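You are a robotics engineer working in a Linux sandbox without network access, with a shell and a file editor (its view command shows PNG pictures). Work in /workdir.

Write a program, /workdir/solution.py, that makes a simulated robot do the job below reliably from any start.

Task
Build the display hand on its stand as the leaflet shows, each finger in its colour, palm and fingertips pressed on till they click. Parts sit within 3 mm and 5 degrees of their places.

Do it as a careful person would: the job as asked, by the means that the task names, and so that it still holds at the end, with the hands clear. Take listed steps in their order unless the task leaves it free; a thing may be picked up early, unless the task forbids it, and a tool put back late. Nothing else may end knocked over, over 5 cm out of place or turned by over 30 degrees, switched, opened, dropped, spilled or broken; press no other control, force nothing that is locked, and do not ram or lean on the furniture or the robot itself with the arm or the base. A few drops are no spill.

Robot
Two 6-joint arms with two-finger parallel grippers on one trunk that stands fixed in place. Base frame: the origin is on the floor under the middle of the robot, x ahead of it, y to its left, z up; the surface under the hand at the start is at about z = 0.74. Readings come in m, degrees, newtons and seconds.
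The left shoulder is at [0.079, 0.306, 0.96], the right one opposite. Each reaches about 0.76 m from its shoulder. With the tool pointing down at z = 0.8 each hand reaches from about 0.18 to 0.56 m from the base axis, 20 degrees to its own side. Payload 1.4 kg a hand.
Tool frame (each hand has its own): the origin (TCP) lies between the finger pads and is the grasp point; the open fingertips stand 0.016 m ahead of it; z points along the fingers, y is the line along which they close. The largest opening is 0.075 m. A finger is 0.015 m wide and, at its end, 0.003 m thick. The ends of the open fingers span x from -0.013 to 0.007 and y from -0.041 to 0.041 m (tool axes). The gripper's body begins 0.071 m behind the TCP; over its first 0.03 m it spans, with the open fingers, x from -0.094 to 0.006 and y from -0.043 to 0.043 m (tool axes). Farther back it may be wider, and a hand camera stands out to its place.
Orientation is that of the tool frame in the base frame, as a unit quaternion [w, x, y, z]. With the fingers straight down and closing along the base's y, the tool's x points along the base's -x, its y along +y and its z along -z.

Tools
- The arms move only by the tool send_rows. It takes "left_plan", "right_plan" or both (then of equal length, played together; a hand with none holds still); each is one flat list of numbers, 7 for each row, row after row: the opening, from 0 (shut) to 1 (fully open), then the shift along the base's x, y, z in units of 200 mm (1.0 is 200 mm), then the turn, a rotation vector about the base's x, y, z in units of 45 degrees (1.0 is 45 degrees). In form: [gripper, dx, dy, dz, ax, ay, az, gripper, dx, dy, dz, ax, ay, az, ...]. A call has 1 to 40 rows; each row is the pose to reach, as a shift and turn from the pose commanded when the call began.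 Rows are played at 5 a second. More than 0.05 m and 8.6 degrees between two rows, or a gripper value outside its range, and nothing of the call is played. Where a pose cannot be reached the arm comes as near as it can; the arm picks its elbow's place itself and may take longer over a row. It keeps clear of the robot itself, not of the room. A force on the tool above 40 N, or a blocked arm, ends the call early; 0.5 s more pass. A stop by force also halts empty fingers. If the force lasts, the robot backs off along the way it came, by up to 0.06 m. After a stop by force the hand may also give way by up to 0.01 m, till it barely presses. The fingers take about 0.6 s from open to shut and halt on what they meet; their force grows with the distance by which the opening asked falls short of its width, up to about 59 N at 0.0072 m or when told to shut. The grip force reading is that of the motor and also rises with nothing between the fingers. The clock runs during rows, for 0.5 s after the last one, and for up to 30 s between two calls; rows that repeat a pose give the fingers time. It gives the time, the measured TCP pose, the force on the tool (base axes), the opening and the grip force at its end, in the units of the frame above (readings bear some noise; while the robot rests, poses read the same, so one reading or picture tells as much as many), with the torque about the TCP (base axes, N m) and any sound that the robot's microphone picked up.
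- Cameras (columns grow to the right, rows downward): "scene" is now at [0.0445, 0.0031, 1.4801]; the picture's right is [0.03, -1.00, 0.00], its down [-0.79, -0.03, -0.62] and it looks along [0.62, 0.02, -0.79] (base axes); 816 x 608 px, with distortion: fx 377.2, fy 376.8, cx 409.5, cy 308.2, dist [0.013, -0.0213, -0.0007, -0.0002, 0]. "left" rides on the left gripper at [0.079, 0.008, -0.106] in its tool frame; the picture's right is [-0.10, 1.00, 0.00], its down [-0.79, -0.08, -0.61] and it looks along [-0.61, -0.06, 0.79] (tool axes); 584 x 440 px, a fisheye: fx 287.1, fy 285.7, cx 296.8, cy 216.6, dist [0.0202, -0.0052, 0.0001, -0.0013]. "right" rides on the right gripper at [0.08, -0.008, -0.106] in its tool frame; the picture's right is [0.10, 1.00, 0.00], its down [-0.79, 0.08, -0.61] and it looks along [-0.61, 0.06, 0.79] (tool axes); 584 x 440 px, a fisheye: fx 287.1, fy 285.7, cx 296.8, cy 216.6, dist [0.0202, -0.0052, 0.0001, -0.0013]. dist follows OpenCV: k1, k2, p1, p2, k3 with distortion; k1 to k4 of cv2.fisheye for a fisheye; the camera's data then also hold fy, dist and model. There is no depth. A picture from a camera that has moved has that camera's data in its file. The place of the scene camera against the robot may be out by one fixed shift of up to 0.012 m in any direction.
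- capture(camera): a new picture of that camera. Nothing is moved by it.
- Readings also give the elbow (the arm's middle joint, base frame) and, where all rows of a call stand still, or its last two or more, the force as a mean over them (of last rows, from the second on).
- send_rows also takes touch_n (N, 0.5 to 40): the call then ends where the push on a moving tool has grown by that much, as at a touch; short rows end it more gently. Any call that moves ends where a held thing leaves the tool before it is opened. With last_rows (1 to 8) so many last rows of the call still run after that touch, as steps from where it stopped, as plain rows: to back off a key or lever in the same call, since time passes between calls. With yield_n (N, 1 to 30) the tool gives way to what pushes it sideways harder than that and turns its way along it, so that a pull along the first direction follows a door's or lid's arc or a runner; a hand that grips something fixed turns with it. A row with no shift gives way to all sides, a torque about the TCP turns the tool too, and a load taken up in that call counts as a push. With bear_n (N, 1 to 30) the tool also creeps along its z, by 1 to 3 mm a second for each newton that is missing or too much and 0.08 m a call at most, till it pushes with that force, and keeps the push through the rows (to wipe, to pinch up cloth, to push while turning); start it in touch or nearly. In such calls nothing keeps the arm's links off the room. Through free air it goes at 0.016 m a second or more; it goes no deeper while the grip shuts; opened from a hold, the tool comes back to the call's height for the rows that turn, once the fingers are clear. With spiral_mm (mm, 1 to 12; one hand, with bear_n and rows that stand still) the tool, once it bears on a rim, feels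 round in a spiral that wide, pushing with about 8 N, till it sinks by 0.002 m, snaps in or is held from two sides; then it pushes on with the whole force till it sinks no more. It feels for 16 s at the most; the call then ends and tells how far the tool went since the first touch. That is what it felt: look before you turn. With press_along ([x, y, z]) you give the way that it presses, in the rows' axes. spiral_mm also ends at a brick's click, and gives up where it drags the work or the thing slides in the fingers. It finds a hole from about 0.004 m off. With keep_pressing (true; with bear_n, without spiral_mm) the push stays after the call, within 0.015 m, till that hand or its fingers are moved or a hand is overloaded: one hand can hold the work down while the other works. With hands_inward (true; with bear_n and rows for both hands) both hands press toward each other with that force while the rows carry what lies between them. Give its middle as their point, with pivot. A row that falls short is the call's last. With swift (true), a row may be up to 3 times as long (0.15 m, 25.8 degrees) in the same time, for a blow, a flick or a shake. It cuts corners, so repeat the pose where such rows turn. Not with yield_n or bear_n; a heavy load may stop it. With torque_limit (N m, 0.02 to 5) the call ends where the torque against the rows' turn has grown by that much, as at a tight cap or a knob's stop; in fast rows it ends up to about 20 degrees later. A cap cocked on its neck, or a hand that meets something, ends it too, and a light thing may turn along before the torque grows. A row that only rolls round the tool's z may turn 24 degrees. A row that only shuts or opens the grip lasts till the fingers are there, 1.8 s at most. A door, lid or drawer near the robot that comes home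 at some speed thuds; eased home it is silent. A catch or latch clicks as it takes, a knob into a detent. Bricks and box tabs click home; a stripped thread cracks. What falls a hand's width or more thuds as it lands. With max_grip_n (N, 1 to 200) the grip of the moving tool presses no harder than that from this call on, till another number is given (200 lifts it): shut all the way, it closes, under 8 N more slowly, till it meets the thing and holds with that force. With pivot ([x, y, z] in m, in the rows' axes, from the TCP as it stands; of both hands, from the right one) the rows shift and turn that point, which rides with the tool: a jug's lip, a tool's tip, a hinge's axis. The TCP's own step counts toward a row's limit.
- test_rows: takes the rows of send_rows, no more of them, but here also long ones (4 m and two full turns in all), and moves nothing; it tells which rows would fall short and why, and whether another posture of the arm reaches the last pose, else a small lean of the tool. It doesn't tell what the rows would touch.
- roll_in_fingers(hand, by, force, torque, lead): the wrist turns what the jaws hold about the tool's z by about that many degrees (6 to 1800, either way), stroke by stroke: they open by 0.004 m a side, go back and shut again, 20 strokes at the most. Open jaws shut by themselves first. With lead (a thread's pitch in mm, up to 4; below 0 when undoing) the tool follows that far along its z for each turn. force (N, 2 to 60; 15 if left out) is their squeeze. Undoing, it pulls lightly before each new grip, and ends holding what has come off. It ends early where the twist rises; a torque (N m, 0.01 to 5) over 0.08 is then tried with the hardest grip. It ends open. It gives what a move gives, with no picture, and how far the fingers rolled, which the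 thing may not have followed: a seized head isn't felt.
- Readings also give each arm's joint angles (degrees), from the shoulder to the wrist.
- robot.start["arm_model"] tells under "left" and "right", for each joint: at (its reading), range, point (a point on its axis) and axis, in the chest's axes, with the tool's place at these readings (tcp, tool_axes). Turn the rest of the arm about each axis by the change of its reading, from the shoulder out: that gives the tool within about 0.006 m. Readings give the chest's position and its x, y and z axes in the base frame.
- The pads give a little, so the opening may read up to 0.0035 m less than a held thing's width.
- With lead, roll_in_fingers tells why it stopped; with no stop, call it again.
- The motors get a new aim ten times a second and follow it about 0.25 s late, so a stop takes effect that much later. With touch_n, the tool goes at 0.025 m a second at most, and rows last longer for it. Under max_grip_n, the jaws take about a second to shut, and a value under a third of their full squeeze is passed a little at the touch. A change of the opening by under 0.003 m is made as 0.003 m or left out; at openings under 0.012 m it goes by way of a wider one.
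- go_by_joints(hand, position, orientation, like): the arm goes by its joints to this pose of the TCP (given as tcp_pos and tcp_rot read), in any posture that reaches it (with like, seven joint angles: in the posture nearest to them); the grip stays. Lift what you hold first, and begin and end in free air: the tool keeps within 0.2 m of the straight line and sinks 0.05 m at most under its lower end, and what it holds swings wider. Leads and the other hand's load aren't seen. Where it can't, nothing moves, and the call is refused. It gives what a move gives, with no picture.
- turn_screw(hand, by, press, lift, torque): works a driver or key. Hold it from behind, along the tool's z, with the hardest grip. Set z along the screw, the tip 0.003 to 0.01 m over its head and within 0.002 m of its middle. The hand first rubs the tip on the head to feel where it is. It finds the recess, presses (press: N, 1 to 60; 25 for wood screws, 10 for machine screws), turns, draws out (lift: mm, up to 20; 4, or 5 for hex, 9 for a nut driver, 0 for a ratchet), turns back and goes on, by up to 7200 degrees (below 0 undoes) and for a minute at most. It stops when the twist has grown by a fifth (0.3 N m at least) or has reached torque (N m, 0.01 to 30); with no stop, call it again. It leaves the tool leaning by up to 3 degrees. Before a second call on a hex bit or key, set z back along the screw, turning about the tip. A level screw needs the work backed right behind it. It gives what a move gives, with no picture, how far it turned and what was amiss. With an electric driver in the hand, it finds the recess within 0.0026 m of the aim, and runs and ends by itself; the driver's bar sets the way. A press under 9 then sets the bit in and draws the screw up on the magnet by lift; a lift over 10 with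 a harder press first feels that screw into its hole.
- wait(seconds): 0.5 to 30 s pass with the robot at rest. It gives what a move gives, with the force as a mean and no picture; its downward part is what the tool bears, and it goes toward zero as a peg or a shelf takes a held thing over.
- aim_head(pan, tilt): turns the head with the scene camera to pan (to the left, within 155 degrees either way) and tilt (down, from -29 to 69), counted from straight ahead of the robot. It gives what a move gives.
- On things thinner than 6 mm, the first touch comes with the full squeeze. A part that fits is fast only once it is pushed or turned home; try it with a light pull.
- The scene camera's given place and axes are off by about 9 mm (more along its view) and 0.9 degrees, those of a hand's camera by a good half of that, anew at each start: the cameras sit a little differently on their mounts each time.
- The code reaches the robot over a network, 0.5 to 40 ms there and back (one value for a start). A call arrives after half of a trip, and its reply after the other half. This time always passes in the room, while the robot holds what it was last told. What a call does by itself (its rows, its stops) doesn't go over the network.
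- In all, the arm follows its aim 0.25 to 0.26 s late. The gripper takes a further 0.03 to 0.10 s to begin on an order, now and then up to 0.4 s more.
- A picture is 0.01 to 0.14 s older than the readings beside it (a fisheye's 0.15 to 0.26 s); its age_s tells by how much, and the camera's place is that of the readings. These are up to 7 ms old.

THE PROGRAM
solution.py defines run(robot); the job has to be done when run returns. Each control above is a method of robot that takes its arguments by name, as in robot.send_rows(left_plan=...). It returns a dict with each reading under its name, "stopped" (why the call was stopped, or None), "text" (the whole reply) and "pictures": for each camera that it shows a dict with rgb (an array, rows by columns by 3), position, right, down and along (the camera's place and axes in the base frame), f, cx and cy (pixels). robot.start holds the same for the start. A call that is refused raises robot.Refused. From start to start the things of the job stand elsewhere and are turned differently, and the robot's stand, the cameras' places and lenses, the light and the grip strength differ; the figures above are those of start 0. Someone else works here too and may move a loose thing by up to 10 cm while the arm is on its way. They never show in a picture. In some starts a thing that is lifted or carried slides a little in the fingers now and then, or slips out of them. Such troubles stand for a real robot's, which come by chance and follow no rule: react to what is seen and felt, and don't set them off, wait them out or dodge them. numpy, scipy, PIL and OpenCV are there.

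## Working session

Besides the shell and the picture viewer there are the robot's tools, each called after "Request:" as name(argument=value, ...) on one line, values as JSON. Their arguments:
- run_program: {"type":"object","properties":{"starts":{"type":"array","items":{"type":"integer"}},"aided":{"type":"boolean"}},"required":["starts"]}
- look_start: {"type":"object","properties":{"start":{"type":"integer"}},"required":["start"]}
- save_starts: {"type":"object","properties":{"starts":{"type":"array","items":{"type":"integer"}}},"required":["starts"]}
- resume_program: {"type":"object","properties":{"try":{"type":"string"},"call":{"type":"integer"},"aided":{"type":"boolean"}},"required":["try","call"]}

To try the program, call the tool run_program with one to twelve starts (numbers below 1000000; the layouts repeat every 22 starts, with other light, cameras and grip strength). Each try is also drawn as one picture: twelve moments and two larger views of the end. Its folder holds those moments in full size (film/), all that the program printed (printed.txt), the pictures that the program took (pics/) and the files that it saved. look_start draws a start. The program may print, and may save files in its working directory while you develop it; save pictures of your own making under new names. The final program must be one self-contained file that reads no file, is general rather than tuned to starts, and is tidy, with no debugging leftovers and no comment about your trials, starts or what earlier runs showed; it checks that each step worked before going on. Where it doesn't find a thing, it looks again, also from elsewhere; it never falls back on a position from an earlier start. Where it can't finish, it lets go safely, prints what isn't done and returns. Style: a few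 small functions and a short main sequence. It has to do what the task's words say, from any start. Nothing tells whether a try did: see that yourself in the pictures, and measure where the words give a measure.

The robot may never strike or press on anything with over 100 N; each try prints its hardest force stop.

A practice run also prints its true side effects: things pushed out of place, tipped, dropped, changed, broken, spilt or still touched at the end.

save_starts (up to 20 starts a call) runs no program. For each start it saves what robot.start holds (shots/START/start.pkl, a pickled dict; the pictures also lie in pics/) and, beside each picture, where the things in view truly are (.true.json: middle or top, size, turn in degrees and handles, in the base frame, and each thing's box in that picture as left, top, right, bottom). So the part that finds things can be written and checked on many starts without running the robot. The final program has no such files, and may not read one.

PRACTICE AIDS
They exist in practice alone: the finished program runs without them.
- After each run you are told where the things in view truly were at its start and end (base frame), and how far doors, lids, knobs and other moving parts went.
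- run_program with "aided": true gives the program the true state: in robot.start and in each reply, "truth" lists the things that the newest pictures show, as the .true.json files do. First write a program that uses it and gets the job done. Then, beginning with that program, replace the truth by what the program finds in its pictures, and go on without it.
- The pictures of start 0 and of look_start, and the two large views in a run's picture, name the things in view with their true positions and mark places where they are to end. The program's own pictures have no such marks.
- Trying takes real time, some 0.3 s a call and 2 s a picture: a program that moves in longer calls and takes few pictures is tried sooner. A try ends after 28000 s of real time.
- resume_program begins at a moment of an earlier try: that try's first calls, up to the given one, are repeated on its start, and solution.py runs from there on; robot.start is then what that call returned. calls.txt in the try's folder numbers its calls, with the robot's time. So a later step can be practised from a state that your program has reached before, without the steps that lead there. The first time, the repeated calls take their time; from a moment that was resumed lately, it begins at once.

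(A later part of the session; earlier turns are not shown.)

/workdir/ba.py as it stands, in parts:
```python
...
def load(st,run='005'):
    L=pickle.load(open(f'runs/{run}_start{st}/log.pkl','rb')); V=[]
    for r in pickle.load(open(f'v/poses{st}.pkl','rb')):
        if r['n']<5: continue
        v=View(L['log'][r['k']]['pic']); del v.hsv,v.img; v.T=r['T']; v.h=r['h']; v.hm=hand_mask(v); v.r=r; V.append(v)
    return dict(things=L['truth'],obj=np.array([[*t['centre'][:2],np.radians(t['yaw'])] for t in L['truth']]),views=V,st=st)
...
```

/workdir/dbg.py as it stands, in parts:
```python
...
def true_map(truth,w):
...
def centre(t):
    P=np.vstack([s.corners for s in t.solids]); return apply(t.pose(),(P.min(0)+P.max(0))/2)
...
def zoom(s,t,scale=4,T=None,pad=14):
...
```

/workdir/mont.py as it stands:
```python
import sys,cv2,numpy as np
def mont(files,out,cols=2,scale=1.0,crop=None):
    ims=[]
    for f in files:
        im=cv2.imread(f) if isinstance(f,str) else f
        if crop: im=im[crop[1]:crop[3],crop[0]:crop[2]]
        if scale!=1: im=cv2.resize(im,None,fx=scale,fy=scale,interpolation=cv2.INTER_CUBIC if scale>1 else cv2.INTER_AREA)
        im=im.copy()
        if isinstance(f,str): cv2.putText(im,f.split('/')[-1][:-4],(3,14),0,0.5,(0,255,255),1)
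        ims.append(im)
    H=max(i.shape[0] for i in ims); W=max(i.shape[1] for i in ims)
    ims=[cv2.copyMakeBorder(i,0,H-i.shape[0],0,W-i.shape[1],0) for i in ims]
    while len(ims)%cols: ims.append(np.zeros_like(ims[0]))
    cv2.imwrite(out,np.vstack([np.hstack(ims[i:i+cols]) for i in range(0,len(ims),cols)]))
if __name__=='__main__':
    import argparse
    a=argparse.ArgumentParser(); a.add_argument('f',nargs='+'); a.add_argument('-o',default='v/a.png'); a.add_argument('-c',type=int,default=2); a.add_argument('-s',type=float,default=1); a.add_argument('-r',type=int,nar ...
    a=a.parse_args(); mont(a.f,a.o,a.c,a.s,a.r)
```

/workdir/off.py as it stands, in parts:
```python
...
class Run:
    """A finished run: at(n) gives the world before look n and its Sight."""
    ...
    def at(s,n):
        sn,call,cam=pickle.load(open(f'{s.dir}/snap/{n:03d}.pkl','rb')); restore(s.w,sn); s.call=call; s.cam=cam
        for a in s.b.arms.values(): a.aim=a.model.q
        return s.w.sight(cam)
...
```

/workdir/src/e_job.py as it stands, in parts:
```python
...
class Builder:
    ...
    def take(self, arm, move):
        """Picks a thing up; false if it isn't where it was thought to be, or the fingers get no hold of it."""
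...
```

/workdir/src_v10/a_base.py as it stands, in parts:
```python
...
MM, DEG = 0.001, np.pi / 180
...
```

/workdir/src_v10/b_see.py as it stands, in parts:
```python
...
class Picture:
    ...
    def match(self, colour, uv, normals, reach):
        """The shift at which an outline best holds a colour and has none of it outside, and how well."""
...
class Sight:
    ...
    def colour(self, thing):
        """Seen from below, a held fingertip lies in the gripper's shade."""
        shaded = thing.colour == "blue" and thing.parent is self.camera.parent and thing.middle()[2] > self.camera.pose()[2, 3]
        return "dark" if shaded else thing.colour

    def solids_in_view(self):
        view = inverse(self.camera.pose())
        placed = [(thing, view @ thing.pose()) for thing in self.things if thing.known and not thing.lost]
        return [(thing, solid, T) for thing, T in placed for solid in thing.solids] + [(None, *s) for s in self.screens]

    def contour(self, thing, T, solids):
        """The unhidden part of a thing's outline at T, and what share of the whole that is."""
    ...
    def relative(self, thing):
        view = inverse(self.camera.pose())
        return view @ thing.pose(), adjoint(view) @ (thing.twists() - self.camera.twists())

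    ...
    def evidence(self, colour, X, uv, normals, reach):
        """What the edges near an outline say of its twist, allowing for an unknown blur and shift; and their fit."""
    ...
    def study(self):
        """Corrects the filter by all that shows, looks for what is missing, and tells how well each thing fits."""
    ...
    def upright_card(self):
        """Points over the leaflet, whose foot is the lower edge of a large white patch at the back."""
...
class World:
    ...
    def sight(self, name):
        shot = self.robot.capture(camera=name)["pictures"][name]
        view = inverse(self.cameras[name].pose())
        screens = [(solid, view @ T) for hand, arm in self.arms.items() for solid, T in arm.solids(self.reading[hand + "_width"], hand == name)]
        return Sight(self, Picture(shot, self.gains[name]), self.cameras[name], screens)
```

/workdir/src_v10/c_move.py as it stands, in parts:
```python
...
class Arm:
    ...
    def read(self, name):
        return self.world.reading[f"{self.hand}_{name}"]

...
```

```bash
cd /workdir && cat > t62.py <<'EOF'
exec(open('off.py').read())
import re
ims=[]
for name in sys.argv[1:]:
    r=Run(name); w=r.w; tip=False
    for l in open(r.dir+'/out.txt'):
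        if l.startswith('MOVE'): tip='fingertip' in l and ' seat ' in l
        m=re.match(r'  look (\d+) call \d+ [lr] .*held ([\d.]+)',l)
        if tip and m:
            s=r.at(int(m[1])); t=[t for t in s.things if t.parent is s.camera.parent][0]
            if s.colour(t)!='dark' and float(m[2])>0: continue
            out=[]
            c0=s.colour(t)
            for c in('dark','blue'):
                s.colour=lambda x,c=c:c if x is t else x.colour
                X,uv,n,sh=s.contour(t,s.relative(t)[0],s.solids_in_view())
                sc,shift=s.picture.match(c,uv,n,10)
                H,b,fit=s.evidence(c,X,uv,n,3)
                out.append(f'{c} share {sh:.2f} score {sc:.2f} {shift} fit {fit:.2f}')
            print(name,m[1],c0,m[2],*out,sep=' | ')
            if float(m[2])==0 and (not ims or ims[-1][0]!=name or int(m[1])-ims[-1][1]>3):
                z=zoom(s,t,3); ims.append((name,int(m[1]),z))
os.makedirs('v/z',exist_ok=True)
for f in glob.glob('v/z/*'): os.remove(f)
for a,b,z in ims: cv2.imwrite(f'v/z/{a[-3:]}_{b}.png',z)
EOF
OMP_NUM_THREADS=1 python3 t62.py 050_start144 052_start160 053_start166 053_start168 053_start173 053_start175 053_start165 053_start204 053_start186 | cut -c1-170; python3 mont.py v/z/*.png -c 7 -s 1 -o v/a.png
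```

```text
050_start144 | 111 | dark | 0.00 | dark share 0.58 score 0.67 [-1.86  0.29] fit 0.43 | blue share 0.61 score 0.97 [-0.67  0.33] fit 0.46
050_start144 | 112 | dark | 0.50 | dark share 0.58 score 0.79 [-1.5  3. ] fit 0.60 | blue share 0.61 score 1.00 [0. 2.] fit 0.50
050_start144 | 114 | dark | 0.00 | dark share 0.58 score 0.62 [-1.38 -0.75] fit 0.47 | blue share 0.61 score 0.99 [-0.2  1.4] fit 0.47
050_start144 | 120 | dark | 0.56 | dark share 0.47 score 0.68 [ 0. -2.] fit 0.57 | blue share 0.51 score 0.64 [-0.5 -1. ] fit 0.60
050_start144 | 121 | dark | 0.00 | dark share 0.21 score 0.75 [-1.   1.5] fit 0.63 | blue share 0.21 score 0.37 [ 2.5 10. ] fit 0.28
050_start144 | 123 | dark | 0.00 | dark share 0.12 score 0.97 [-0.33 -0.33] fit 0.91 | blue share 0.12 score 0.28 [ 4.  -8.4] fit 0.43
050_start144 | 129 | dark | 0.00 | dark share 0.59 score 0.55 [ 1. -1.] fit 0.39 | blue share 0.62 score 0.83 [ 0.6 -1. ] fit 0.68
050_start144 | 130 | dark | 0.00 | dark share 0.59 score 0.66 [-2.    0.83] fit 0.47 | blue share 0.62 score 0.83 [ 1.73 -0.82] fit 0.60
050_start144 | 132 | dark | 0.53 | dark share 0.52 score 0.68 [-2.25 -1.  ] fit 0.59 | blue share 0.55 score 0.86 [-1.17  0.17] fit 0.58
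050_start144 | 138 | dark | 0.00 | dark share 0.61 score 0.54 [-1. -2.] fit 0.45 | blue share 0.62 score 0.65 [ 0. -1.] fit 0.39
050_start144 | 139 | dark | 0.00 | dark share 0.32 score 0.71 [0.1 0.5] fit 0.72 | blue share 0.34 score 0.61 [-3.8 -9.4] fit 0.13
050_start144 | 141 | dark | 0.00 | dark share 0.25 score 0.98 [0.5 0. ] fit 0.92 | blue share 0.27 score 0.52 [  4. -10.] fit 0.60
050_start144 | 143 | dark | 0.00 | dark share 0.30 score 0.75 [ 0.   -0.36] fit 0.76 | blue share 0.32 score 0.60 [  0.67 -10.  ] fit 0.14
050_start144 | 154 | dark | 0.00 | dark share 0.55 score 0.66 [ 1.5 -2. ] fit 0.52 | blue share 0.59 score 0.58 [-0.94  2.25] fit 0.28
050_start144 | 155 | dark | 0.68 | dark share 0.54 score 0.87 [ 2. -2.] fit 0.76 | blue share 0.50 score 0.50 [-0.4  3.2] fit 0.16
050_start144 | 157 | dark | 0.64 | dark share 0.43 score 0.72 [-0.85 -0.46] fit 0.69 | blue share 0.45 score 0.44 [-1.1  3. ] fit 0.43
052_start160 | 103 | dark | 0.00 | dark share 0.54 score 0.94 [-0.07 -1.4 ] fit 0.52 | blue share 0.59 score 0.58 [0.5  6.29] fit 0.11
052_start160 | 104 | dark | 0.00 | dark share 0.54 score 0.96 [0.08 0.15] fit 0.66 | blue share 0.59 score 0.67 [0.33 0.67] fit 0.58
052_start160 | 106 | dark | 0.00 | dark share 0.54 score 0.92 [-1.17 -0.67] fit 0.69 | blue share 0.59 score 0.65 [0.4 1.2] fit 0.57
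052_start160 | 112 | dark | 0.85 | dark share 0.55 score 0.97 [0.82 0.  ] fit 0.85 | blue share 0.60 score 0.95 [-1.  1.] fit 0.64
052_start160 | 113 | dark | 0.90 | dark share 0.56 score 0.91 [-1.75  0.38] fit 0.96 | blue share 0.58 score 0.93 [-0.5  1. ] fit 0.62
052_start160 | 115 | dark | 0.90 | dark share 0.50 score 0.91 [-0.27 -0.64] fit 0.95 | blue share 0.52 score 0.99 [-0.5  1. ] fit 0.74
052_start160 | 121 | dark | 0.85 | dark share 0.57 score 0.95 [-0.21  1.21] fit 0.90 | blue share 0.64 score 0.70 [1. 1.] fit 0.29
052_start160 | 122 | dark | 0.76 | dark share 0.52 score 0.89 [-0.3  0.4] fit 0.84 | blue share 0.59 score 0.56 [1.17 8.67] fit 0.24
052_start160 | 124 | dark | 0.81 | dark share 0.49 score 0.94 [0.55 0.91] fit 0.88 | blue share 0.56 score 0.54 [1.  8.4] fit 0.34
052_start160 | 126 | dark | 0.81 | dark share 0.60 score 0.94 [0.77 1.23] fit 0.87 | blue share 0.62 score 0.60 [1.  0.5] fit 0.17
052_start160 | 137 | dark | 0.62 | dark share 0.57 score 0.84 [0.3 1. ] fit 0.70 | blue share 0.58 score 0.64 [0.5 0. ] fit 0.26
052_start160 | 138 | dark | 0.00 | dark share 0.28 score 0.85 [1.67 1.67] fit 0.76 | blue share 0.30 score 0.49 [-1.83 -9.33] fit 0.15
052_start160 | 140 | dark | 0.72 | dark share 0.30 score 0.93 [0.   1.12] fit 0.82 | blue share 0.32 score 0.59 [-5.   -9.33] fit 0.21
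052_start160 | 151 | dark | 0.65 | dark share 0.56 score 0.87 [-1.5 -2. ] fit 0.71 | blue share 0.61 score 0.59 [-0.44  1.75] fit 0.25
052_start160 | 152 | dark | 0.70 | dark share 0.38 score 0.92 [-1.67 -1.33] fit 0.79 | blue share 0.41 score 0.52 [-2.78 -9.56] fit 0.21
053_start166 | 117 | dark | 0.00 | dark share 0.56 score 0.67 [-2.83  0.33] fit 0.24 | blue share 0.61 score 1.00 [-0.71  0.14] fit 0.53
053_start166 | 118 | dark | 0.00 | dark share 0.51 score 0.60 [-4.86  3.71] fit 0.54 | blue share 0.54 score 0.78 [-1.33  1.67] fit 0.48
053_start166 | 120 | dark | 0.00 | dark share 0.49 score 0.60 [-3.89  2.78] fit 0.40 | blue share 0.53 score 0.79 [-1.   1.5] fit 0.55
053_start166 | 126 | dark | 0.00 | dark share 0.59 score 0.57 [-7.5  7. ] fit 0.42 | blue share 0.59 score 0.65 [-1.  0.] fit 0.25
053_start166 | 127 | dark | 0.00 | dark share 0.38 score 0.72 [-3. -2.] fit 0.66 | blue share 0.38 score 0.27 [-6.89  0.89] fit 0.15
053_start166 | 129 | dark | 0.00 | dark share 0.33 score 0.86 [0.67 0.  ] fit 0.86 | blue share 0.33 score 0.23 [-0.33  8.33] fit 0.10
053_start166 | 135 | dark | 0.00 | dark share 0.53 score 0.47 [-0.5 -3.5] fit 0.29 | blue share 0.60 score 0.99 [-0.18 -1.82] fit 0.54
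053_start166 | 136 | dark | 0.00 | dark share 0.46 score 0.75 [-0.4  0.1] fit 0.53 | blue share 0.53 score 0.86 [2.   0.25] fit 0.49
053_start166 | 138 | dark | 0.00 | dark share 0.46 score 0.70 [-0.8  0.2] fit 0.59 | blue share 0.53 score 0.71 [0.2 1.6] fit 0.37
053_start166 | 144 | dark | 0.49 | dark share 0.58 score 0.59 [-0.5  2. ] fit 0.49 | blue share 0.60 score 0.57 [0.56 1.75] fit 0.24
053_start166 | 145 | dark | 0.71 | dark share 0.32 score 0.75 [-0.56  0.89] fit 0.74 | blue share 0.33 score 0.53 [ -6. -10.] fit 0.15
053_start166 | 147 | dark | 0.00 | dark share 0.30 score 0.77 [-0.57  0.71] fit 0.77 | blue share 0.32 score 0.41 [ 3.   -9.75] fit 0.07
053_start166 | 158 | dark | 0.56 | dark share 0.56 score 0.69 [ 1. -3.] fit 0.50 | blue share 0.60 score 0.76 [-0.29 -0.57] fit 0.37
053_start166 | 159 | dark | 0.51 | dark share 0.42 score 0.60 [ 4.5 -1. ] fit 0.55 | blue share 0.46 score 0.64 [-1.33 -0.33] fit 0.58
053_start166 | 161 | dark | 0.53 | dark share 0.36 score 0.57 [0.73 0.  ] fit 0.58 | blue share 0.41 score 0.61 [-0.75 -0.25] fit 0.61
053_start168 | 136 | dark | 0.83 | dark share 0.57 score 0.94 [2.   0.43] fit 0.83 | blue share 0.61 score 0.58 [-0.44  4.56] fit 0.00
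053_start168 | 137 | dark | 0.79 | dark share 0.57 score 0.93 [0.5  0.25] fit 0.84 | blue share 0.59 score 0.56 [-0.57  5.  ] fit 0.04
053_start168 | 139 | dark | 0.70 | dark share 0.57 score 0.81 [-1.57  0.86] fit 0.78 | blue share 0.59 score 0.56 [-1.13  4.47] fit 0.07
053_start168 | 145 | dark | 0.00 | dark share 0.59 score 0.22 [-9.17 -1.42] fit 0.87 | blue share 0.65 score 1.00 [-0.29 -0.43] fit 0.89
053_start168 | 146 | dark | 0.00 | dark share 0.54 score 0.33 [-2.  -2.5] fit 0.82 | blue share 0.59 score 1.00 [0. 0.] fit 0.90
053_start168 | 148 | dark | 0.00 | dark share 0.50 score 0.33 [-2.71 -2.57] fit 0.77 | blue share 0.54 score 1.00 [-0.2  0.4] fit 0.78
053_start168 | 163 | dark | 0.77 | dark share 0.61 score 0.88 [-1.14  1.29] fit 0.80 | blue share 0.61 score 0.64 [0.2 0.4] fit 0.10
053_start168 | 164 | dark | 0.80 | dark share 0.36 score 0.90 [-2.  1.] fit 0.77 | blue share 0.38 score 0.75 [ 1. 10.] fit 0.02
053_start168 | 166 | dark | 0.83 | dark share 0.31 score 0.94 [-2.   0.5] fit 0.87 | blue share 0.33 score 0.80 [ 0.5 10. ] fit 0.05
053_start168 | 168 | dark | 0.89 | dark share 0.58 score 0.97 [-1.5  0.5] fit 0.82 | blue share 0.60 score 0.53 [ 0.5 10. ] fit 0.13
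053_start168 | 174 | dark | 0.87 | dark share 0.55 score 0.94 [0.87 0.2 ] fit 0.85 | blue share 0.57 score 0.51 [0.5 1.5] fit 0.41
053_start168 | 175 | dark | 0.89 | dark share 0.54 score 0.94 [-0.15  0.46] fit 0.93 | blue share 0.43 score 0.43 [-6.83 -5.83] fit 0.18
053_start168 | 177 | dark | 0.89 | dark share 0.54 score 0.94 [-0.41  0.59] fit 0.94 | blue share 0.45 score 0.41 [ 0.5 -4. ] fit 0.27
053_start173 | 139 | dark | 0.00 | dark share 0.54 score 0.38 [ 9.   -1.33] fit 0.38 | blue share 0.61 score 0.66 [-1.  1.] fit 0.50
053_start173 | 140 | dark | 0.00 | dark share 0.54 score 0.47 [1.5 0. ] fit 0.43 | blue share 0.61 score 0.63 [-2.43 -1.71] fit 0.45
053_start173 | 142 | dark | 0.00 | dark share 0.45 score 0.60 [1. 0.] fit 0.48 | blue share 0.52 score 0.60 [ 2. -1.] fit 0.47
053_start173 | 148 | blue | 0.00 | dark share 0.41 score 0.44 [-8.5  3. ] fit 0.29 | blue share 0.49 score 0.95 [ 0. -3.] fit 0.45
053_start173 | 149 | blue | 0.00 | dark share 0.45 score 0.39 [ 1.11 -0.11] fit 0.21 | blue share 0.49 score 0.85 [ 0.33 -3.33] fit 0.43
053_start173 | 162 | dark | 0.57 | dark share 0.55 score 0.94 [ 0.5 -1.5] fit 0.59 | blue share 0.59 score 0.61 [-3.5  0. ] fit 0.15
053_start173 | 163 | dark | 0.64 | dark share 0.57 score 0.86 [-0.33 -1.33] fit 0.72 | blue share 0.57 score 0.61 [0.2 2.2] fit 0.11
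053_start173 | 165 | dark | 0.55 | dark share 0.57 score 0.83 [-2.67 -1.67] fit 0.64 | blue share 0.57 score 0.61 [-0.38  1.75] fit 0.04
053_start173 | 176 | dark | 0.00 | dark share 0.48 score 0.17 [-0.33 10.  ] fit 0.63 | blue share 0.54 score 1.00 [0.17 0.17] fit 0.83
053_start173 | 177 | dark | 0.00 | dark share 0.50 score 0.43 [ 3.73 -9.55] fit 0.77 | blue share 0.54 score 1.00 [0.5 0. ] fit 0.86
053_start173 | 179 | dark | 0.00 | dark share 0.50 score 0.49 [ 7.57 -7.29] fit 0.75 | blue share 0.54 score 1.00 [0.   0.25] fit 0.85
053_start173 | 181 | blue | 0.00 | dark share 1.00 score 0.23 [ 3.5 10. ] fit 0.02 | blue share 0.92 score 0.07 [ -5.5 -10. ] fit 0.00
053_start173 | 183 | blue | 0.00 | dark share 1.00 score 0.19 [1.82 9.64] fit 0.03 | blue share 0.90 score 0.08 [-7.44 -9.  ] fit 0.00
053_start173 | 185 | blue | 0.00 | dark share 1.00 score 0.21 [ 3. 10.] fit 0.00 | blue share 0.85 score 0.09 [-8.11 -7.44] fit 0.00
053_start173 | 187 | blue | 0.00 | dark share 1.00 score 0.20 [2.57 9.86] fit 0.00 | blue share 1.00 score 0.04 [  8.5 -10. ] fit 0.00
053_start173 | 189 | blue | 0.00 | dark share 1.00 score 0.20 [3.   9.62] fit 0.00 | blue share 0.94 score 0.10 [ 8.8 -9.8] fit 0.00
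053_start173 | 191 | blue | 0.00 | dark share 1.00 score 0.17 [2.78 9.  ] fit 0.00 | blue share 0.83 score 0.09 [-7.64 -8.93] fit 0.00
053_start173 | 193 | blue | 0.00 | dark share 1.00 score 0.19 [ 2.5 10. ] fit 0.00 | blue share 0.85 score 0.08 [-0.5  -9.14] fit 0.00
053_start173 | 195 | blue | 0.00 | dark share 1.00 score 0.16 [2.67 8.61] fit 0.00 | blue share 0.83 score 0.10 [ 5.87 -8.87] fit 0.00
053_start173 | 197 | blue | 0.00 | dark share 1.00 score 0.17 [2.7 9.5] fit 0.00 | blue share 0.81 score 0.13 [ 9.75 -9.25] fit 0.00
053_start173 | 199 | blue | 0.00 | dark share 1.00 score 0.18 [2.75 9.88] fit 0.00 | blue share 0.85 score 0.10 [ 8.91 -8.91] fit 0.00
053_start173 | 201 | blue | 0.00 | dark share 1.00 score 0.19 [3.67 9.83] fit 0.00 | blue share 0.83 score 0.10 [ 5. -9.] fit 0.00
053_start173 | 203 | blue | 0.00 | dark share 1.00 score 0.21 [ 1.5 10. ] fit 0.00 | blue share 0.81 score 0.12 [ 6.46 -8.85] fit 0.00
053_start173 | 205 | blue | 0.00 | dark share 1.00 score 0.18 [3.5 8.5] fit 0.00 | blue share 0.83 score 0.09 [-8.   -9.18] fit 0.00
053_start173 | 207 | blue | 0.00 | dark share 1.00 score 0.24 [10. 10.] fit 0.00 | blue share 0.81 score 0.12 [ 5.25 -9.38] fit 0.00
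053_start173 | 209 | blue | 0.00 | dark share 1.00 score 0.00 [-8.91 -8.91] fit 0.00 | blue share 1.00 score 0.00 [-8.91 -8.91] fit 0.00
053_start173 | 215 | dark | 0.00 | dark share 0.55 score 0.10 [9.23 0.69] fit 0.82 | blue share 0.59 score 1.00 [0. 1.] fit 0.66
053_start173 | 216 | dark | 0.00 | dark share 0.30 score 0.11 [9.2 3.8] fit 0.85 | blue share 0.34 score 1.00 [ 1.67 -0.67] fit 0.74
053_start175 | 122 | dark | 0.74 | dark share 0.53 score 0.74 [-1.57  2.29] fit 0.82 | blue share 0.58 score 0.56 [0.67 8.67] fit 0.26
053_start175 | 123 | dark | 0.75 | dark share 0.53 score 0.67 [2.8 0.4] fit 0.82 | blue share 0.58 score 0.56 [0.67 8.67] fit 0.21
053_start175 | 125 | dark | 0.75 | dark share 0.45 score 0.75 [1. 2.] fit 0.82 | blue share 0.51 score 0.50 [0.4 7.8] fit 0.16
053_start175 | 127 | dark | 0.78 | dark share 0.53 score 0.74 [-0.67  2.67] fit 0.87 | blue share 0.58 score 0.54 [0.56 8.33] fit 0.19
053_start175 | 145 | dark | 0.64 | dark share 0.54 score 0.93 [ 1.   -2.33] fit 0.68 | blue share 0.62 score 0.78 [0.8 4.8] fit 0.81
053_start175 | 146 | dark | 0.64 | dark share 0.48 score 0.72 [ 0.5  -1.75] fit 0.71 | blue share 0.55 score 0.77 [0.  5.5] fit 0.71
053_start175 | 148 | dark | 0.68 | dark share 0.48 score 0.83 [ 1.17 -2.17] fit 0.74 | blue share 0.54 score 0.82 [-1.14  6.14] fit 0.77
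053_start175 | 159 | dark | 0.67 | dark share 0.49 score 0.96 [-0.21 -0.57] fit 0.70 | blue share 0.53 score 0.62 [ 4.5 -5.5] fit 0.09
053_start175 | 160 | dark | 0.00 | dark share 0.28 score 0.93 [2.4 0.2] fit 0.86 | blue share 0.28 score 0.86 [-9.5 -4. ] fit 0.19
053_start175 | 162 | dark | 0.00 | dark share 0.22 score 0.81 [0.33 1.67] fit 0.71 | blue share 0.22 score 0.99 [-2.67 -1.67] fit 0.57
053_start175 | 175 | dark | 0.61 | dark share 0.60 score 0.82 [ 0.8 -1.8] fit 0.66 | blue share 0.61 score 0.66 [0.13 0.87] fit 0.38
053_start165 | 121 | dark | 0.87 | dark share 0.53 score 0.93 [-0.57 -1.57] fit 0.92 | blue share 0.60 score 1.00 [-0.5 -0.2] fit 0.91
053_start165 | 122 | dark | 0.85 | dark share 0.44 score 0.77 [-0.86 -0.29] fit 0.91 | blue share 0.49 score 1.00 [-0.1 -0.1] fit 0.91
053_start165 | 137 | dark | 0.86 | dark share 0.55 score 0.96 [-1.67 -0.67] fit 0.88 | blue share 0.58 score 0.98 [-0.8  0.4] fit 0.84
053_start165 | 138 | dark | 0.88 | dark share 0.55 score 0.96 [-1.6  0.8] fit 0.93 | blue share 0.56 score 0.95 [-1.    0.67] fit 0.77
053_start165 | 140 | dark | 0.85 | dark share 0.42 score 0.93 [-2.33  1.33] fit 0.92 | blue share 0.44 score 0.96 [-0.33  0.67] fit 0.74
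053_start165 | 142 | dark | 0.84 | dark share 0.40 score 0.90 [-1.6  1.6] fit 0.92 | blue share 0.42 score 0.96 [-0.5  1. ] fit 0.81
053_start165 | 153 | dark | 0.85 | dark share 0.55 score 0.94 [ 0.2 -1.4] fit 0.86 | blue share 0.58 score 0.95 [0. 0.] fit 0.83
053_start165 | 154 | dark | 0.89 | dark share 0.55 score 0.95 [ 0. -1.] fit 0.93 | blue share 0.56 score 0.97 [0. 0.] fit 0.83
053_start165 | 156 | dark | 0.92 | dark share 0.55 score 0.99 [-1.   1.5] fit 0.95 | blue share 0.56 score 0.98 [0. 0.] fit 0.87
053_start204 | 107 | dark | 0.78 | dark share 0.56 score 0.91 [-1.1  0.3] fit 0.76 | blue share 0.58 score 0.56 [0.2 5.9] fit 0.19
053_start204 | 108 | dark | 0.75 | dark share 0.54 score 0.89 [-0.88 -0.62] fit 0.77 | blue share 0.56 score 0.81 [1. 2.] fit 0.38
053_start204 | 110 | dark | 0.66 | dark share 0.53 score 0.95 [-1.12  0.12] fit 0.75 | blue share 0.59 score 0.85 [0.5 2. ] fit 0.38
053_start204 | 112 | dark | 0.76 | dark share 0.53 score 0.96 [-2.25  0.75] fit 0.81 | blue share 0.59 score 0.87 [0.5 2. ] fit 0.33
053_start204 | 118 | dark | 0.87 | dark share 0.54 score 0.93 [2.12 0.88] fit 0.90 | blue share 0.61 score 1.00 [-0.29  0.43] fit 0.92
053_start204 | 119 | dark | 0.87 | dark share 0.57 score 0.94 [1. 0.] fit 0.93 | blue share 0.61 score 0.99 [0.  0.5] fit 0.89
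053_start204 | 121 | dark | 0.88 | dark share 0.50 score 0.89 [0.1 0.3] fit 0.94 | blue share 0.54 score 0.95 [0.   0.75] fit 0.78
053_start204 | 127 | dark | 0.75 | dark share 0.53 score 0.91 [ 1.   -0.83] fit 0.82 | blue share 0.60 score 0.57 [0.  5.5] fit 0.09
053_start204 | 128 | dark | 0.76 | dark share 0.53 score 0.66 [ 0.29 -0.43] fit 0.84 | blue share 0.60 score 0.57 [0.67 6.17] fit 0.03
053_start204 | 130 | dark | 0.78 | dark share 0.53 score 0.63 [-2.29  0.29] fit 0.83 | blue share 0.60 score 0.58 [1.   6.08] fit 0.04
053_start204 | 155 | dark | 0.78 | dark share 0.55 score 0.97 [ 0.5 -1.5] fit 0.77 | blue share 0.57 score 0.58 [1.   1.77] fit 0.17
053_start204 | 156 | dark | 0.78 | dark share 0.53 score 0.97 [-1.38  0.88] fit 0.84 | blue share 0.57 score 0.58 [-1.06  2.94] fit 0.02
053_start186 | 108 | dark | 0.64 | dark share 0.56 score 0.95 [ 0.1 -0.2] fit 0.70 | blue share 0.61 score 0.58 [0.5  6.17] fit 0.22
053_start186 | 109 | dark | 0.74 | dark share 0.56 score 0.96 [ 0.25 -1.  ] fit 0.83 | blue share 0.59 score 0.56 [1.  5.8] fit 0.35
053_start186 | 111 | dark | 0.80 | dark share 0.56 score 0.94 [0.4 0.4] fit 0.87 | blue share 0.59 score 0.56 [0.33 5.78] fit 0.25
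053_start186 | 126 | dark | 0.84 | dark share 0.56 score 0.89 [0.57 0.71] fit 0.86 | blue share 0.61 score 0.69 [-0.5  1. ] fit 0.26
053_start186 | 127 | dark | 0.85 | dark share 0.56 score 0.90 [1.5 1. ] fit 0.90 | blue share 0.61 score 0.60 [0.8 8.8] fit 0.33
053_start186 | 129 | dark | 0.85 | dark share 0.54 score 0.90 [1. 1.] fit 0.89 | blue share 0.59 score 0.58 [0. 2.] fit 0.30
053_start186 | 135 | dark | 0.76 | dark share 0.53 score 0.98 [0.21 0.43] fit 0.78 | blue share 0.56 score 0.53 [-0.14  5.  ] fit 0.07
053_start186 | 136 | dark | 0.00 | dark share 0.25 score 0.99 [ 0.33 -0.33] fit 0.90 | blue share 0.26 score 0.89 [ 8.5 -5. ] fit 0.71
053_start186 | 142 | dark | 0.52 | dark share 0.57 score 0.53 [-0.14  1.29] fit 0.53 | blue share 0.61 score 0.58 [0.47 1.87] fit 0.47
053_start186 | 143 | dark | 0.65 | dark share 0.57 score 0.61 [-1.45 -0.18] fit 0.68 | blue share 0.61 score 0.58 [1. 2.] fit 0.41
053_start186 | 145 | dark | 0.73 | dark share 0.57 score 0.76 [-0.75 -1.25] fit 0.78 | blue share 0.61 score 0.58 [0.9 2.1] fit 0.17
```

View /workdir/v/a.png

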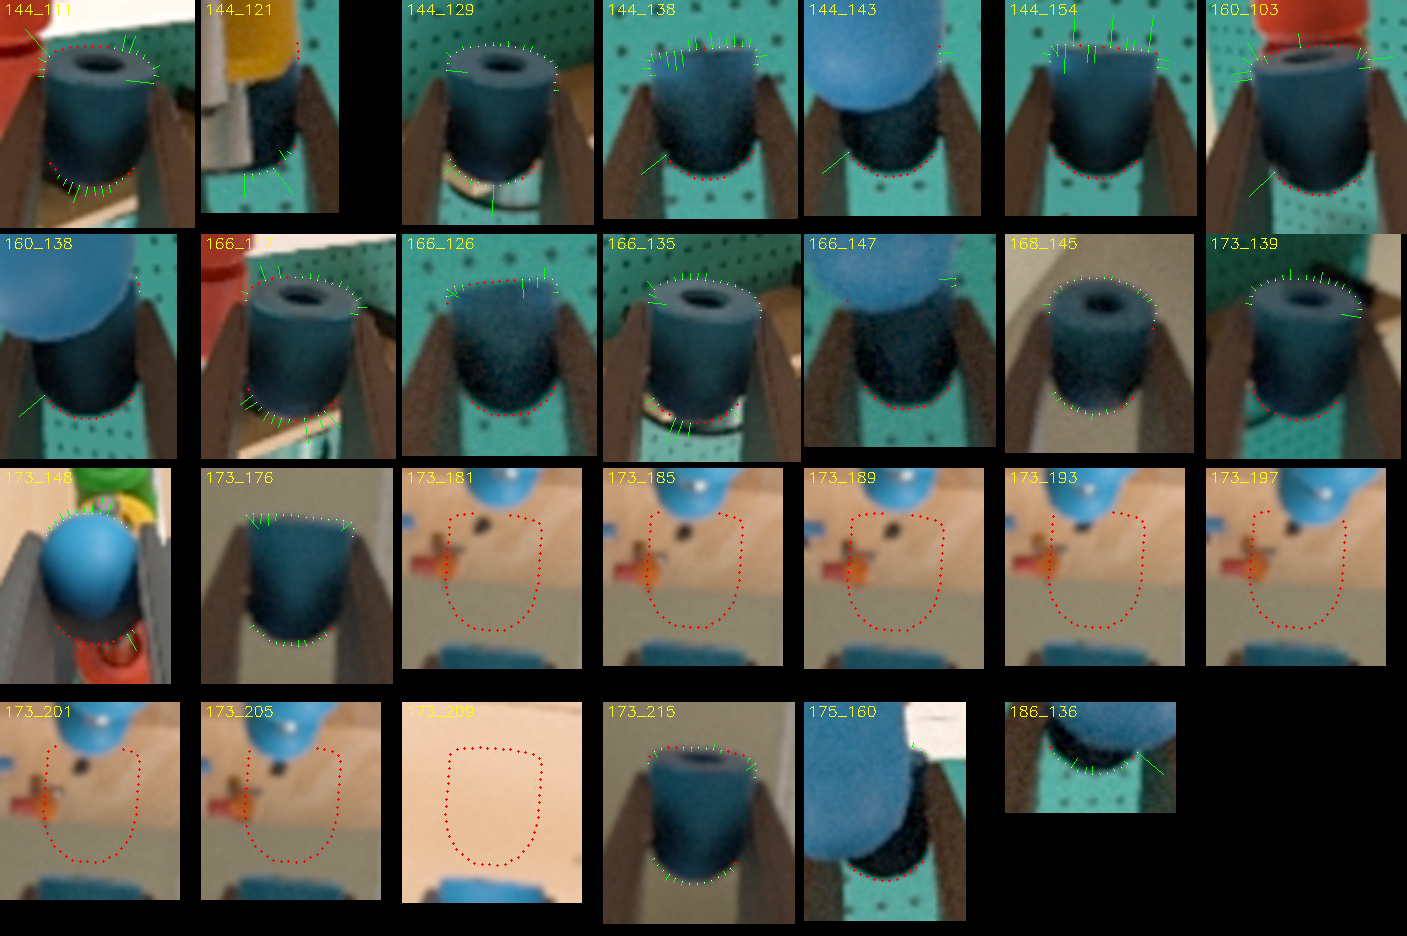

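```bash
cd /workdir && for p in "look 148 call 436 s" "look 143 call 447 s" "look 32 call 85 s 15 min 0.60" "look 149 call 465 s" "look 170 call 498 s"; do f=$(grep -l "$p.*held" runs/0[45]*/out.txt|head -1); echo "== $f"; grep -B4 -A8 "$p" $f | cut -c1-150; done
```

```text
== runs/041_start72/out.txt
  look 145 call 431 r 2 min 0.87 d 0.4 0.10 held 0.90 d[-0.3   0.07  0.35] [-0.09 -0.84  0.1 ]
  took width 0.0164
  look 146 call 434 r 7 min 0.70 d 2.6 0.36 held 0.70 d[-0.5   0.04  0.66] [-0.01 -0.27 -0.01]
  look 147 call 435 r 12 min 0.60 d 0.4 0.18 held 0.63 d[-0.19  0.03  0.31] [-0.03 -0.1   0.01]
  look 148 call 436 s 8 min 0.62 d 0.0 0.00 held 0.62 d[8.98 0.12 3.09] [-0.02 -0.66  0.04]
   nudge [2.96 2.21 1.03 0.63] rot 2.3
  look 149 call 440 r 2 min 0.81 d 0.3 0.07 held 0.81 d[-9.4  -0.06 -2.48] [ 0.1   0.24 -0.14]
  look 150 call 441 s 7 min 0.45 d 0.0 0.00 held 0.00 d[-0.    0.   -0.01] [ 0.    0.   -0.01]
  ! 442 stopped in row 6 (right hand): the force on the tool passed its limit at 40 N (the readings are from after the stop); the commanded pose is no
   nudge [8.29  inf] rot 3.8
  look 151 call 443 r 12 min 0.64 d 1.3 0.32 held 0.66 d[-0.49  0.02  0.42] [ 0.03 -0.47 -0.02]
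  look 152 call 444 s 8 min 0.55 d 0.0 0.00 held 0.58 d[ 0.73 -0.1  -1.11] [-0.02  0.68 -0.06]
   nudge [7.86 5.09 1.23 3.46 3.62 2.38] rot 4.4
== runs/042_start72/out.txt
  look 140 call 442 r 2 min 0.84 d 0.6 0.14 held 0.89 d[-0.84  0.09 -0.18] [-0.05 -1.17  0.06]
  took width 0.0164
  look 141 call 445 r 7 min 0.74 d 2.7 0.35 held 0.89 d[-0.44  0.04  0.62] [-0.06 -0.29  0.07]
  look 142 call 446 r 12 min 0.56 d 0.4 0.21 held 0.93 d[-0.17  0.02  0.26] [-0.02 -0.09  0.01]
  look 143 call 447 s 8 min 0.61 d 0.0 0.00 held 0.72 d[9.24 0.11 2.33] [0.   0.26 0.01]
   nudge [6.38 3.12 0.64] rot 2.7
  look 144 call 450 r 2 min 0.83 d 0.3 0.06 held 0.93 d[-9.53 -0.05 -1.91] [-0.01 -0.55  0.02]
  look 145 call 451 s 9 min 0.52 d 0.0 0.00 held 0.00 d[-0.  0. -0.] [ 0. -0. -0.]
   nudge [1.27 2.98 4.9  3.84 3.26 1.25] rot 3.7
  look 146 call 458 r 13 min 0.60 d 5.4 1.30 held 0.60 d[-0.45  0.06  0.45] [-0.03 -0.14  0.03]
  look 147 call 459 s 8 min 0.49 d 0.0 0.00 held 0.00 d[-0.  0.  0.] [ 0. -0. -0.]
   nudge [6.02 1.01 0.92 0.93 0.02] rot 1.9
  look 148 call 464 r 12 min 0.76 d 2.3 0.54 held 0.85 d[-0.08  0.05  0.15] [-0.12 -0.34  0.16]
== runs/042_start76/out.txt
  look 29 call 79 r 1 min 0.92 d 2.5 0.52 held 0.00 d[0. 0. 0.] [0. 0. 0.]
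  took width 0.0049
  look 30 call 82 r 2 min 0.96 d 0.7 0.32 held 0.00 d[0. 0. 0.] [0. 0. 0.]
  look 31 call 84 r 2 min 0.92 d 0.7 0.12 held 0.00 d[0. 0. 0.] [0. 0. 0.]
  look 32 call 85 s 15 min 0.60 d 0.0 0.00 held 0.60 d[2.72 8.37 1.33] [-2.36  0.1   2.87]
   nudge [10.72  1.56  1.87  1.85  0.9 ] rot 2.4
  look 33 call 91 r 2 min 0.47 d 0.3 0.16 held 0.00 d[ 0.03 -0.03 -0.05] [ 0.01  0.01 -0.01]
  look 34 call 92 s 15 min 0.78 d 0.0 0.00 held 0.78 d[-0.04  0.83  0.64] [-0.2  -0.42  0.32]
   nudge [1.43 1.47 1.04 1.04 0.41] rot 0.7
  look 35 call 97 r 2 min 0.55 d 0.1 0.09 held 0.00 d[ 0.03  0.01 -0.03] [-0. -0. -0.]
  look 36 call 98 s 15 min 0.80 d 0.0 0.00 held 0.80 d[ 0.18 -0.08  0.17] [ 0.04  0.03 -0.  ]
   nudge [0.34] rot 0.7
   dip [ 4.38  1.81 11.42]
== runs/042_start72/out.txt
  look 146 call 458 r 13 min 0.60 d 5.4 1.30 held 0.60 d[-0.45  0.06  0.45] [-0.03 -0.14  0.03]
  look 147 call 459 s 8 min 0.49 d 0.0 0.00 held 0.00 d[-0.  0.  0.] [ 0. -0. -0.]
   nudge [6.02 1.01 0.92 0.93 0.02] rot 1.9
  look 148 call 464 r 12 min 0.76 d 2.3 0.54 held 0.85 d[-0.08  0.05  0.15] [-0.12 -0.34  0.16]
  look 149 call 465 s 9 min 0.51 d 0.0 0.00 held 0.76 d[ 3.35  0.03 -1.82] [-0.01  1.55  0.03]
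   nudge [3.62 1.27 2.09 2.72 1.73 0.74] rot 1.5
   dip [0.01 1.11 0.99]
   wiggle [-0.33  2.07  0.56]
   click False pushes 9:11.9,17:15.0
  MISS (0, 0) [-0.89  2.82 15.02] [-3.9, -1.3, -0.5]
  look 150 call 475 r 12 min 0.64 d 3.7 0.77 held 0.64 d[-1.62 -0.05 -0.61] [ 0.12  0.3  -0.03]
  look 151 call 476 s 9 min 0.51 d 0.0 0.00 held 0.65 d[2.73 0.04 0.35] [-0.02 -1.23  0.03]
   nudge [4.97 1.41 0.3 ] rot 1.7
== runs/041_start72/out.txt
   wiggle [-3.21  1.57  2.14]
   click False pushes 9:12.2,17:14.2
  MISS (0, 2.5) [-5.04  0.65 14.23] [8.8, 1.7, -0.3]
  look 169 call 497 r 8 min 0.44 d 4.0 0.99 held 0.60 d[-0.25  0.01  0.03] [ 0.04 -0.09 -0.02]
  look 170 call 498 s 8 min 0.53 d 0.0 0.00 held 0.69 d[ 2.2   0.03 -0.85] [-0.05  0.82  0.01]
   nudge [9.67 5.5  2.01 1.92 1.59 3.54] rot 4.2
  look 171 call 504 r 9 min 0.65 d 1.6 0.33 held 0.74 d[-1.19 -0.09 -0.6 ] [ 0.09  0.74 -0.31]
  look 172 call 505 s 10 min 0.56 d 0.0 0.00 held 0.64 d[ 0.03  0.02 -0.  ] [0.05 0.08 0.03]
   nudge [3.21 1.84 1.12 2.67 2.52 3.08] rot 5.4
  look 173 call 511 r 8 min 0.70 d 1.4 0.23 held 0.73 d[-0.17 -0.02  0.16] [-0.   -0.19 -0.07]
  look 174 call 512 s 10 min 0.52 d 0.0 0.00 held 0.52 d[-0.09  0.02  0.17] [ 0.02 -0.09  0.03]
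   nudge [3.16 2.67 1.34 2.47 3.28 2.68] rot 5.6
  look 175 call 518 r 5 min 0.68 d 1.3 0.19 held 0.68 d[-0.09 -0.    0.12] [-0.03 -0.21 -0.04]
```

```bash
cd /workdir && cat > t63.py <<'EOF'
exec(open('off.py').read())
names=sorted(os.path.basename(os.path.dirname(d)) for d in glob.glob('runs/0[345]*/snap/001.pkl') if os.path.exists(os.path.dirname(d)+'/../log.pkl'))
names=[n for n in [d.split('/')[1] for d in sorted(glob.glob('runs/0[345]*/snap/001.pkl'))] if os.path.exists(f'runs/{n}/log.pkl')]
part=int(sys.argv[1]); tot=[]
for name in names[part::2]:
    try:
        r=Run(name)
        sn,call,cam=pickle.load(open(f'{r.dir}/snap/001.pkl','rb'))
        if cam!='scene' or call>6 or 'truth' not in r.start: continue
        w=r.w; w.take(r.log[call-1][2]); r.call=call
        s=w.sight('scene'); w.fixtures=s.upright_card(); f=s.study()
    except Exception as e: print(name,'ERR',repr(e)[:80]); continue
    m=true_map(r.start['truth'],w)
    wrong=[n for n,t in m.items() if w.things[n].known and np.linalg.norm(centre(w.things[n])-t['centre'])>.04 and 'tip' not in n]
    unk=[t.name for t in w.things.values() if not t.known]; low=[(t.name,round(float(v),2)) for t,v in f.items() if v<.55]
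    tot.append((len(wrong),len(unk),len(low),np.mean(list(f.values()))))
    if wrong or unk or low: print(name,'WRONG' if wrong else '',wrong,'unknown',unk,'low',low,w.belief.x[w.cameras['scene'].block][:3]/MM)
print(len(tot),np.sum(tot,0)[:3],np.mean(tot,0)[3])
EOF
export OMP_NUM_THREADS=1; (python3 t63.py 0 > o0.txt & python3 t63.py 1 > o1.txt; wait); cat o0.txt o1.txt | cut -c1-230
cat > t64.py <<'EOF'
import pickle,glob,numpy as np
X=[]
for d in sorted(glob.glob('runs/0[345]*/snap/040.pkl')):
    sn=pickle.load(open(d,'rb'))[0]; X.append(sn['x'][sn['cams']['scene']['block']])
X=np.array(X)*[1000,1000,1000,57.3,57.3,57.3]; print(len(X),X.mean(0).round(2),X.std(0).round(2),abs(X).max(0).round(1))
EOF
python3 t64.py
```

```text
030_start20 ERR KeyError('scene')
032_start16 ERR KeyError('scene')
034_start32  [] unknown ['long red segment'] low [] [ 7.02 -2.65 -4.8 ]
035_start34  [] unknown [] low [('stand', 0.36)] [  5.84   3.5  -10.41]
035_start40 WRONG ['short green segment'] unknown ['stand', 'cuff', 'wrist ring'] low [('palm', 0.37)] [ 12.53   0.28 -14.86]
036_start56  [] unknown [] low [('palm', 0.35)] [-9.71 -2.22  6.75]
036_start65  [] unknown [] low [('stand', 0.49)] [ 6.92  2.84 -2.3 ]
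037_start51  [] unknown [] low [('stand', 0.17)] [  6.52   3.86 -17.56]
037_start54  [] unknown ['long red segment'] low [] [ 6.84  4.66 -5.46]
041_start66  [] unknown [] low [('palm', 0.49), ('stand', 0.38)] [ 10.1   -1.9  -15.04]
042_start77  [] unknown [] low [('palm', 0.35)] [-4.21  0.77 10.16]
042_start80  [] unknown [] low [('palm', 0.53), ('stand', 0.2)] [  9.88   0.9  -16.35]
053_start182 WRONG ['stand'] unknown ['cuff', 'wrist ring', 'short yellow segment'] low [('palm', 0.13), ('stand', 0.42)] [  3.38  -0.73 -16.3 ]
053_start204  [] unknown [] low [('palm', 0.11), ('stand', 0.04)] [  8.03   0.96 -13.22]
47 [ 2.  8. 14.] 0.9284613078183639
031_start7 ERR KeyError('scene')
033_start5 ERR KeyError('scene')
034_start24  [] unknown [] low [('stand', 0.36)] [ -0.96   7.31 -15.37]
035_start35  [] unknown [] low [('stand', 0.34)] [  8.05  -2.84 -13.89]
036_start46  [] unknown ['stand', 'cuff'] low [('palm', 0.55)] [  8.3   -0.28 -22.01]
036_start57  [] unknown [] low [('stand', 0.29)] [  8.15  -2.83 -15.01]
037_start55  [] unknown [] low [('palm', 0.14), ('stand', 0.11)] [-3.21 -3.27 11.4 ]
042_start76  [] unknown ['long red segment'] low [] [-1.41  1.69  9.24]
043_start98  [] unknown ['long red segment'] low [] [-1.53  2.3   0.83]
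050_start148  [] unknown [] low [('stand', 0.39)] [  6.73   2.7  -13.19]
053_start186  [] unknown ['long red segment'] low [] [ 1.75  0.25 -0.09]
46 [0. 5. 7.] 0.9356689537510141
91 [ 1.42  0.47 -5.17 -0.02  0.04 -0.04] [7.04 4.69 9.18 0.48 0.5  0.28] [25.  13.4 31.7  1.1  1.2  0.7]
```

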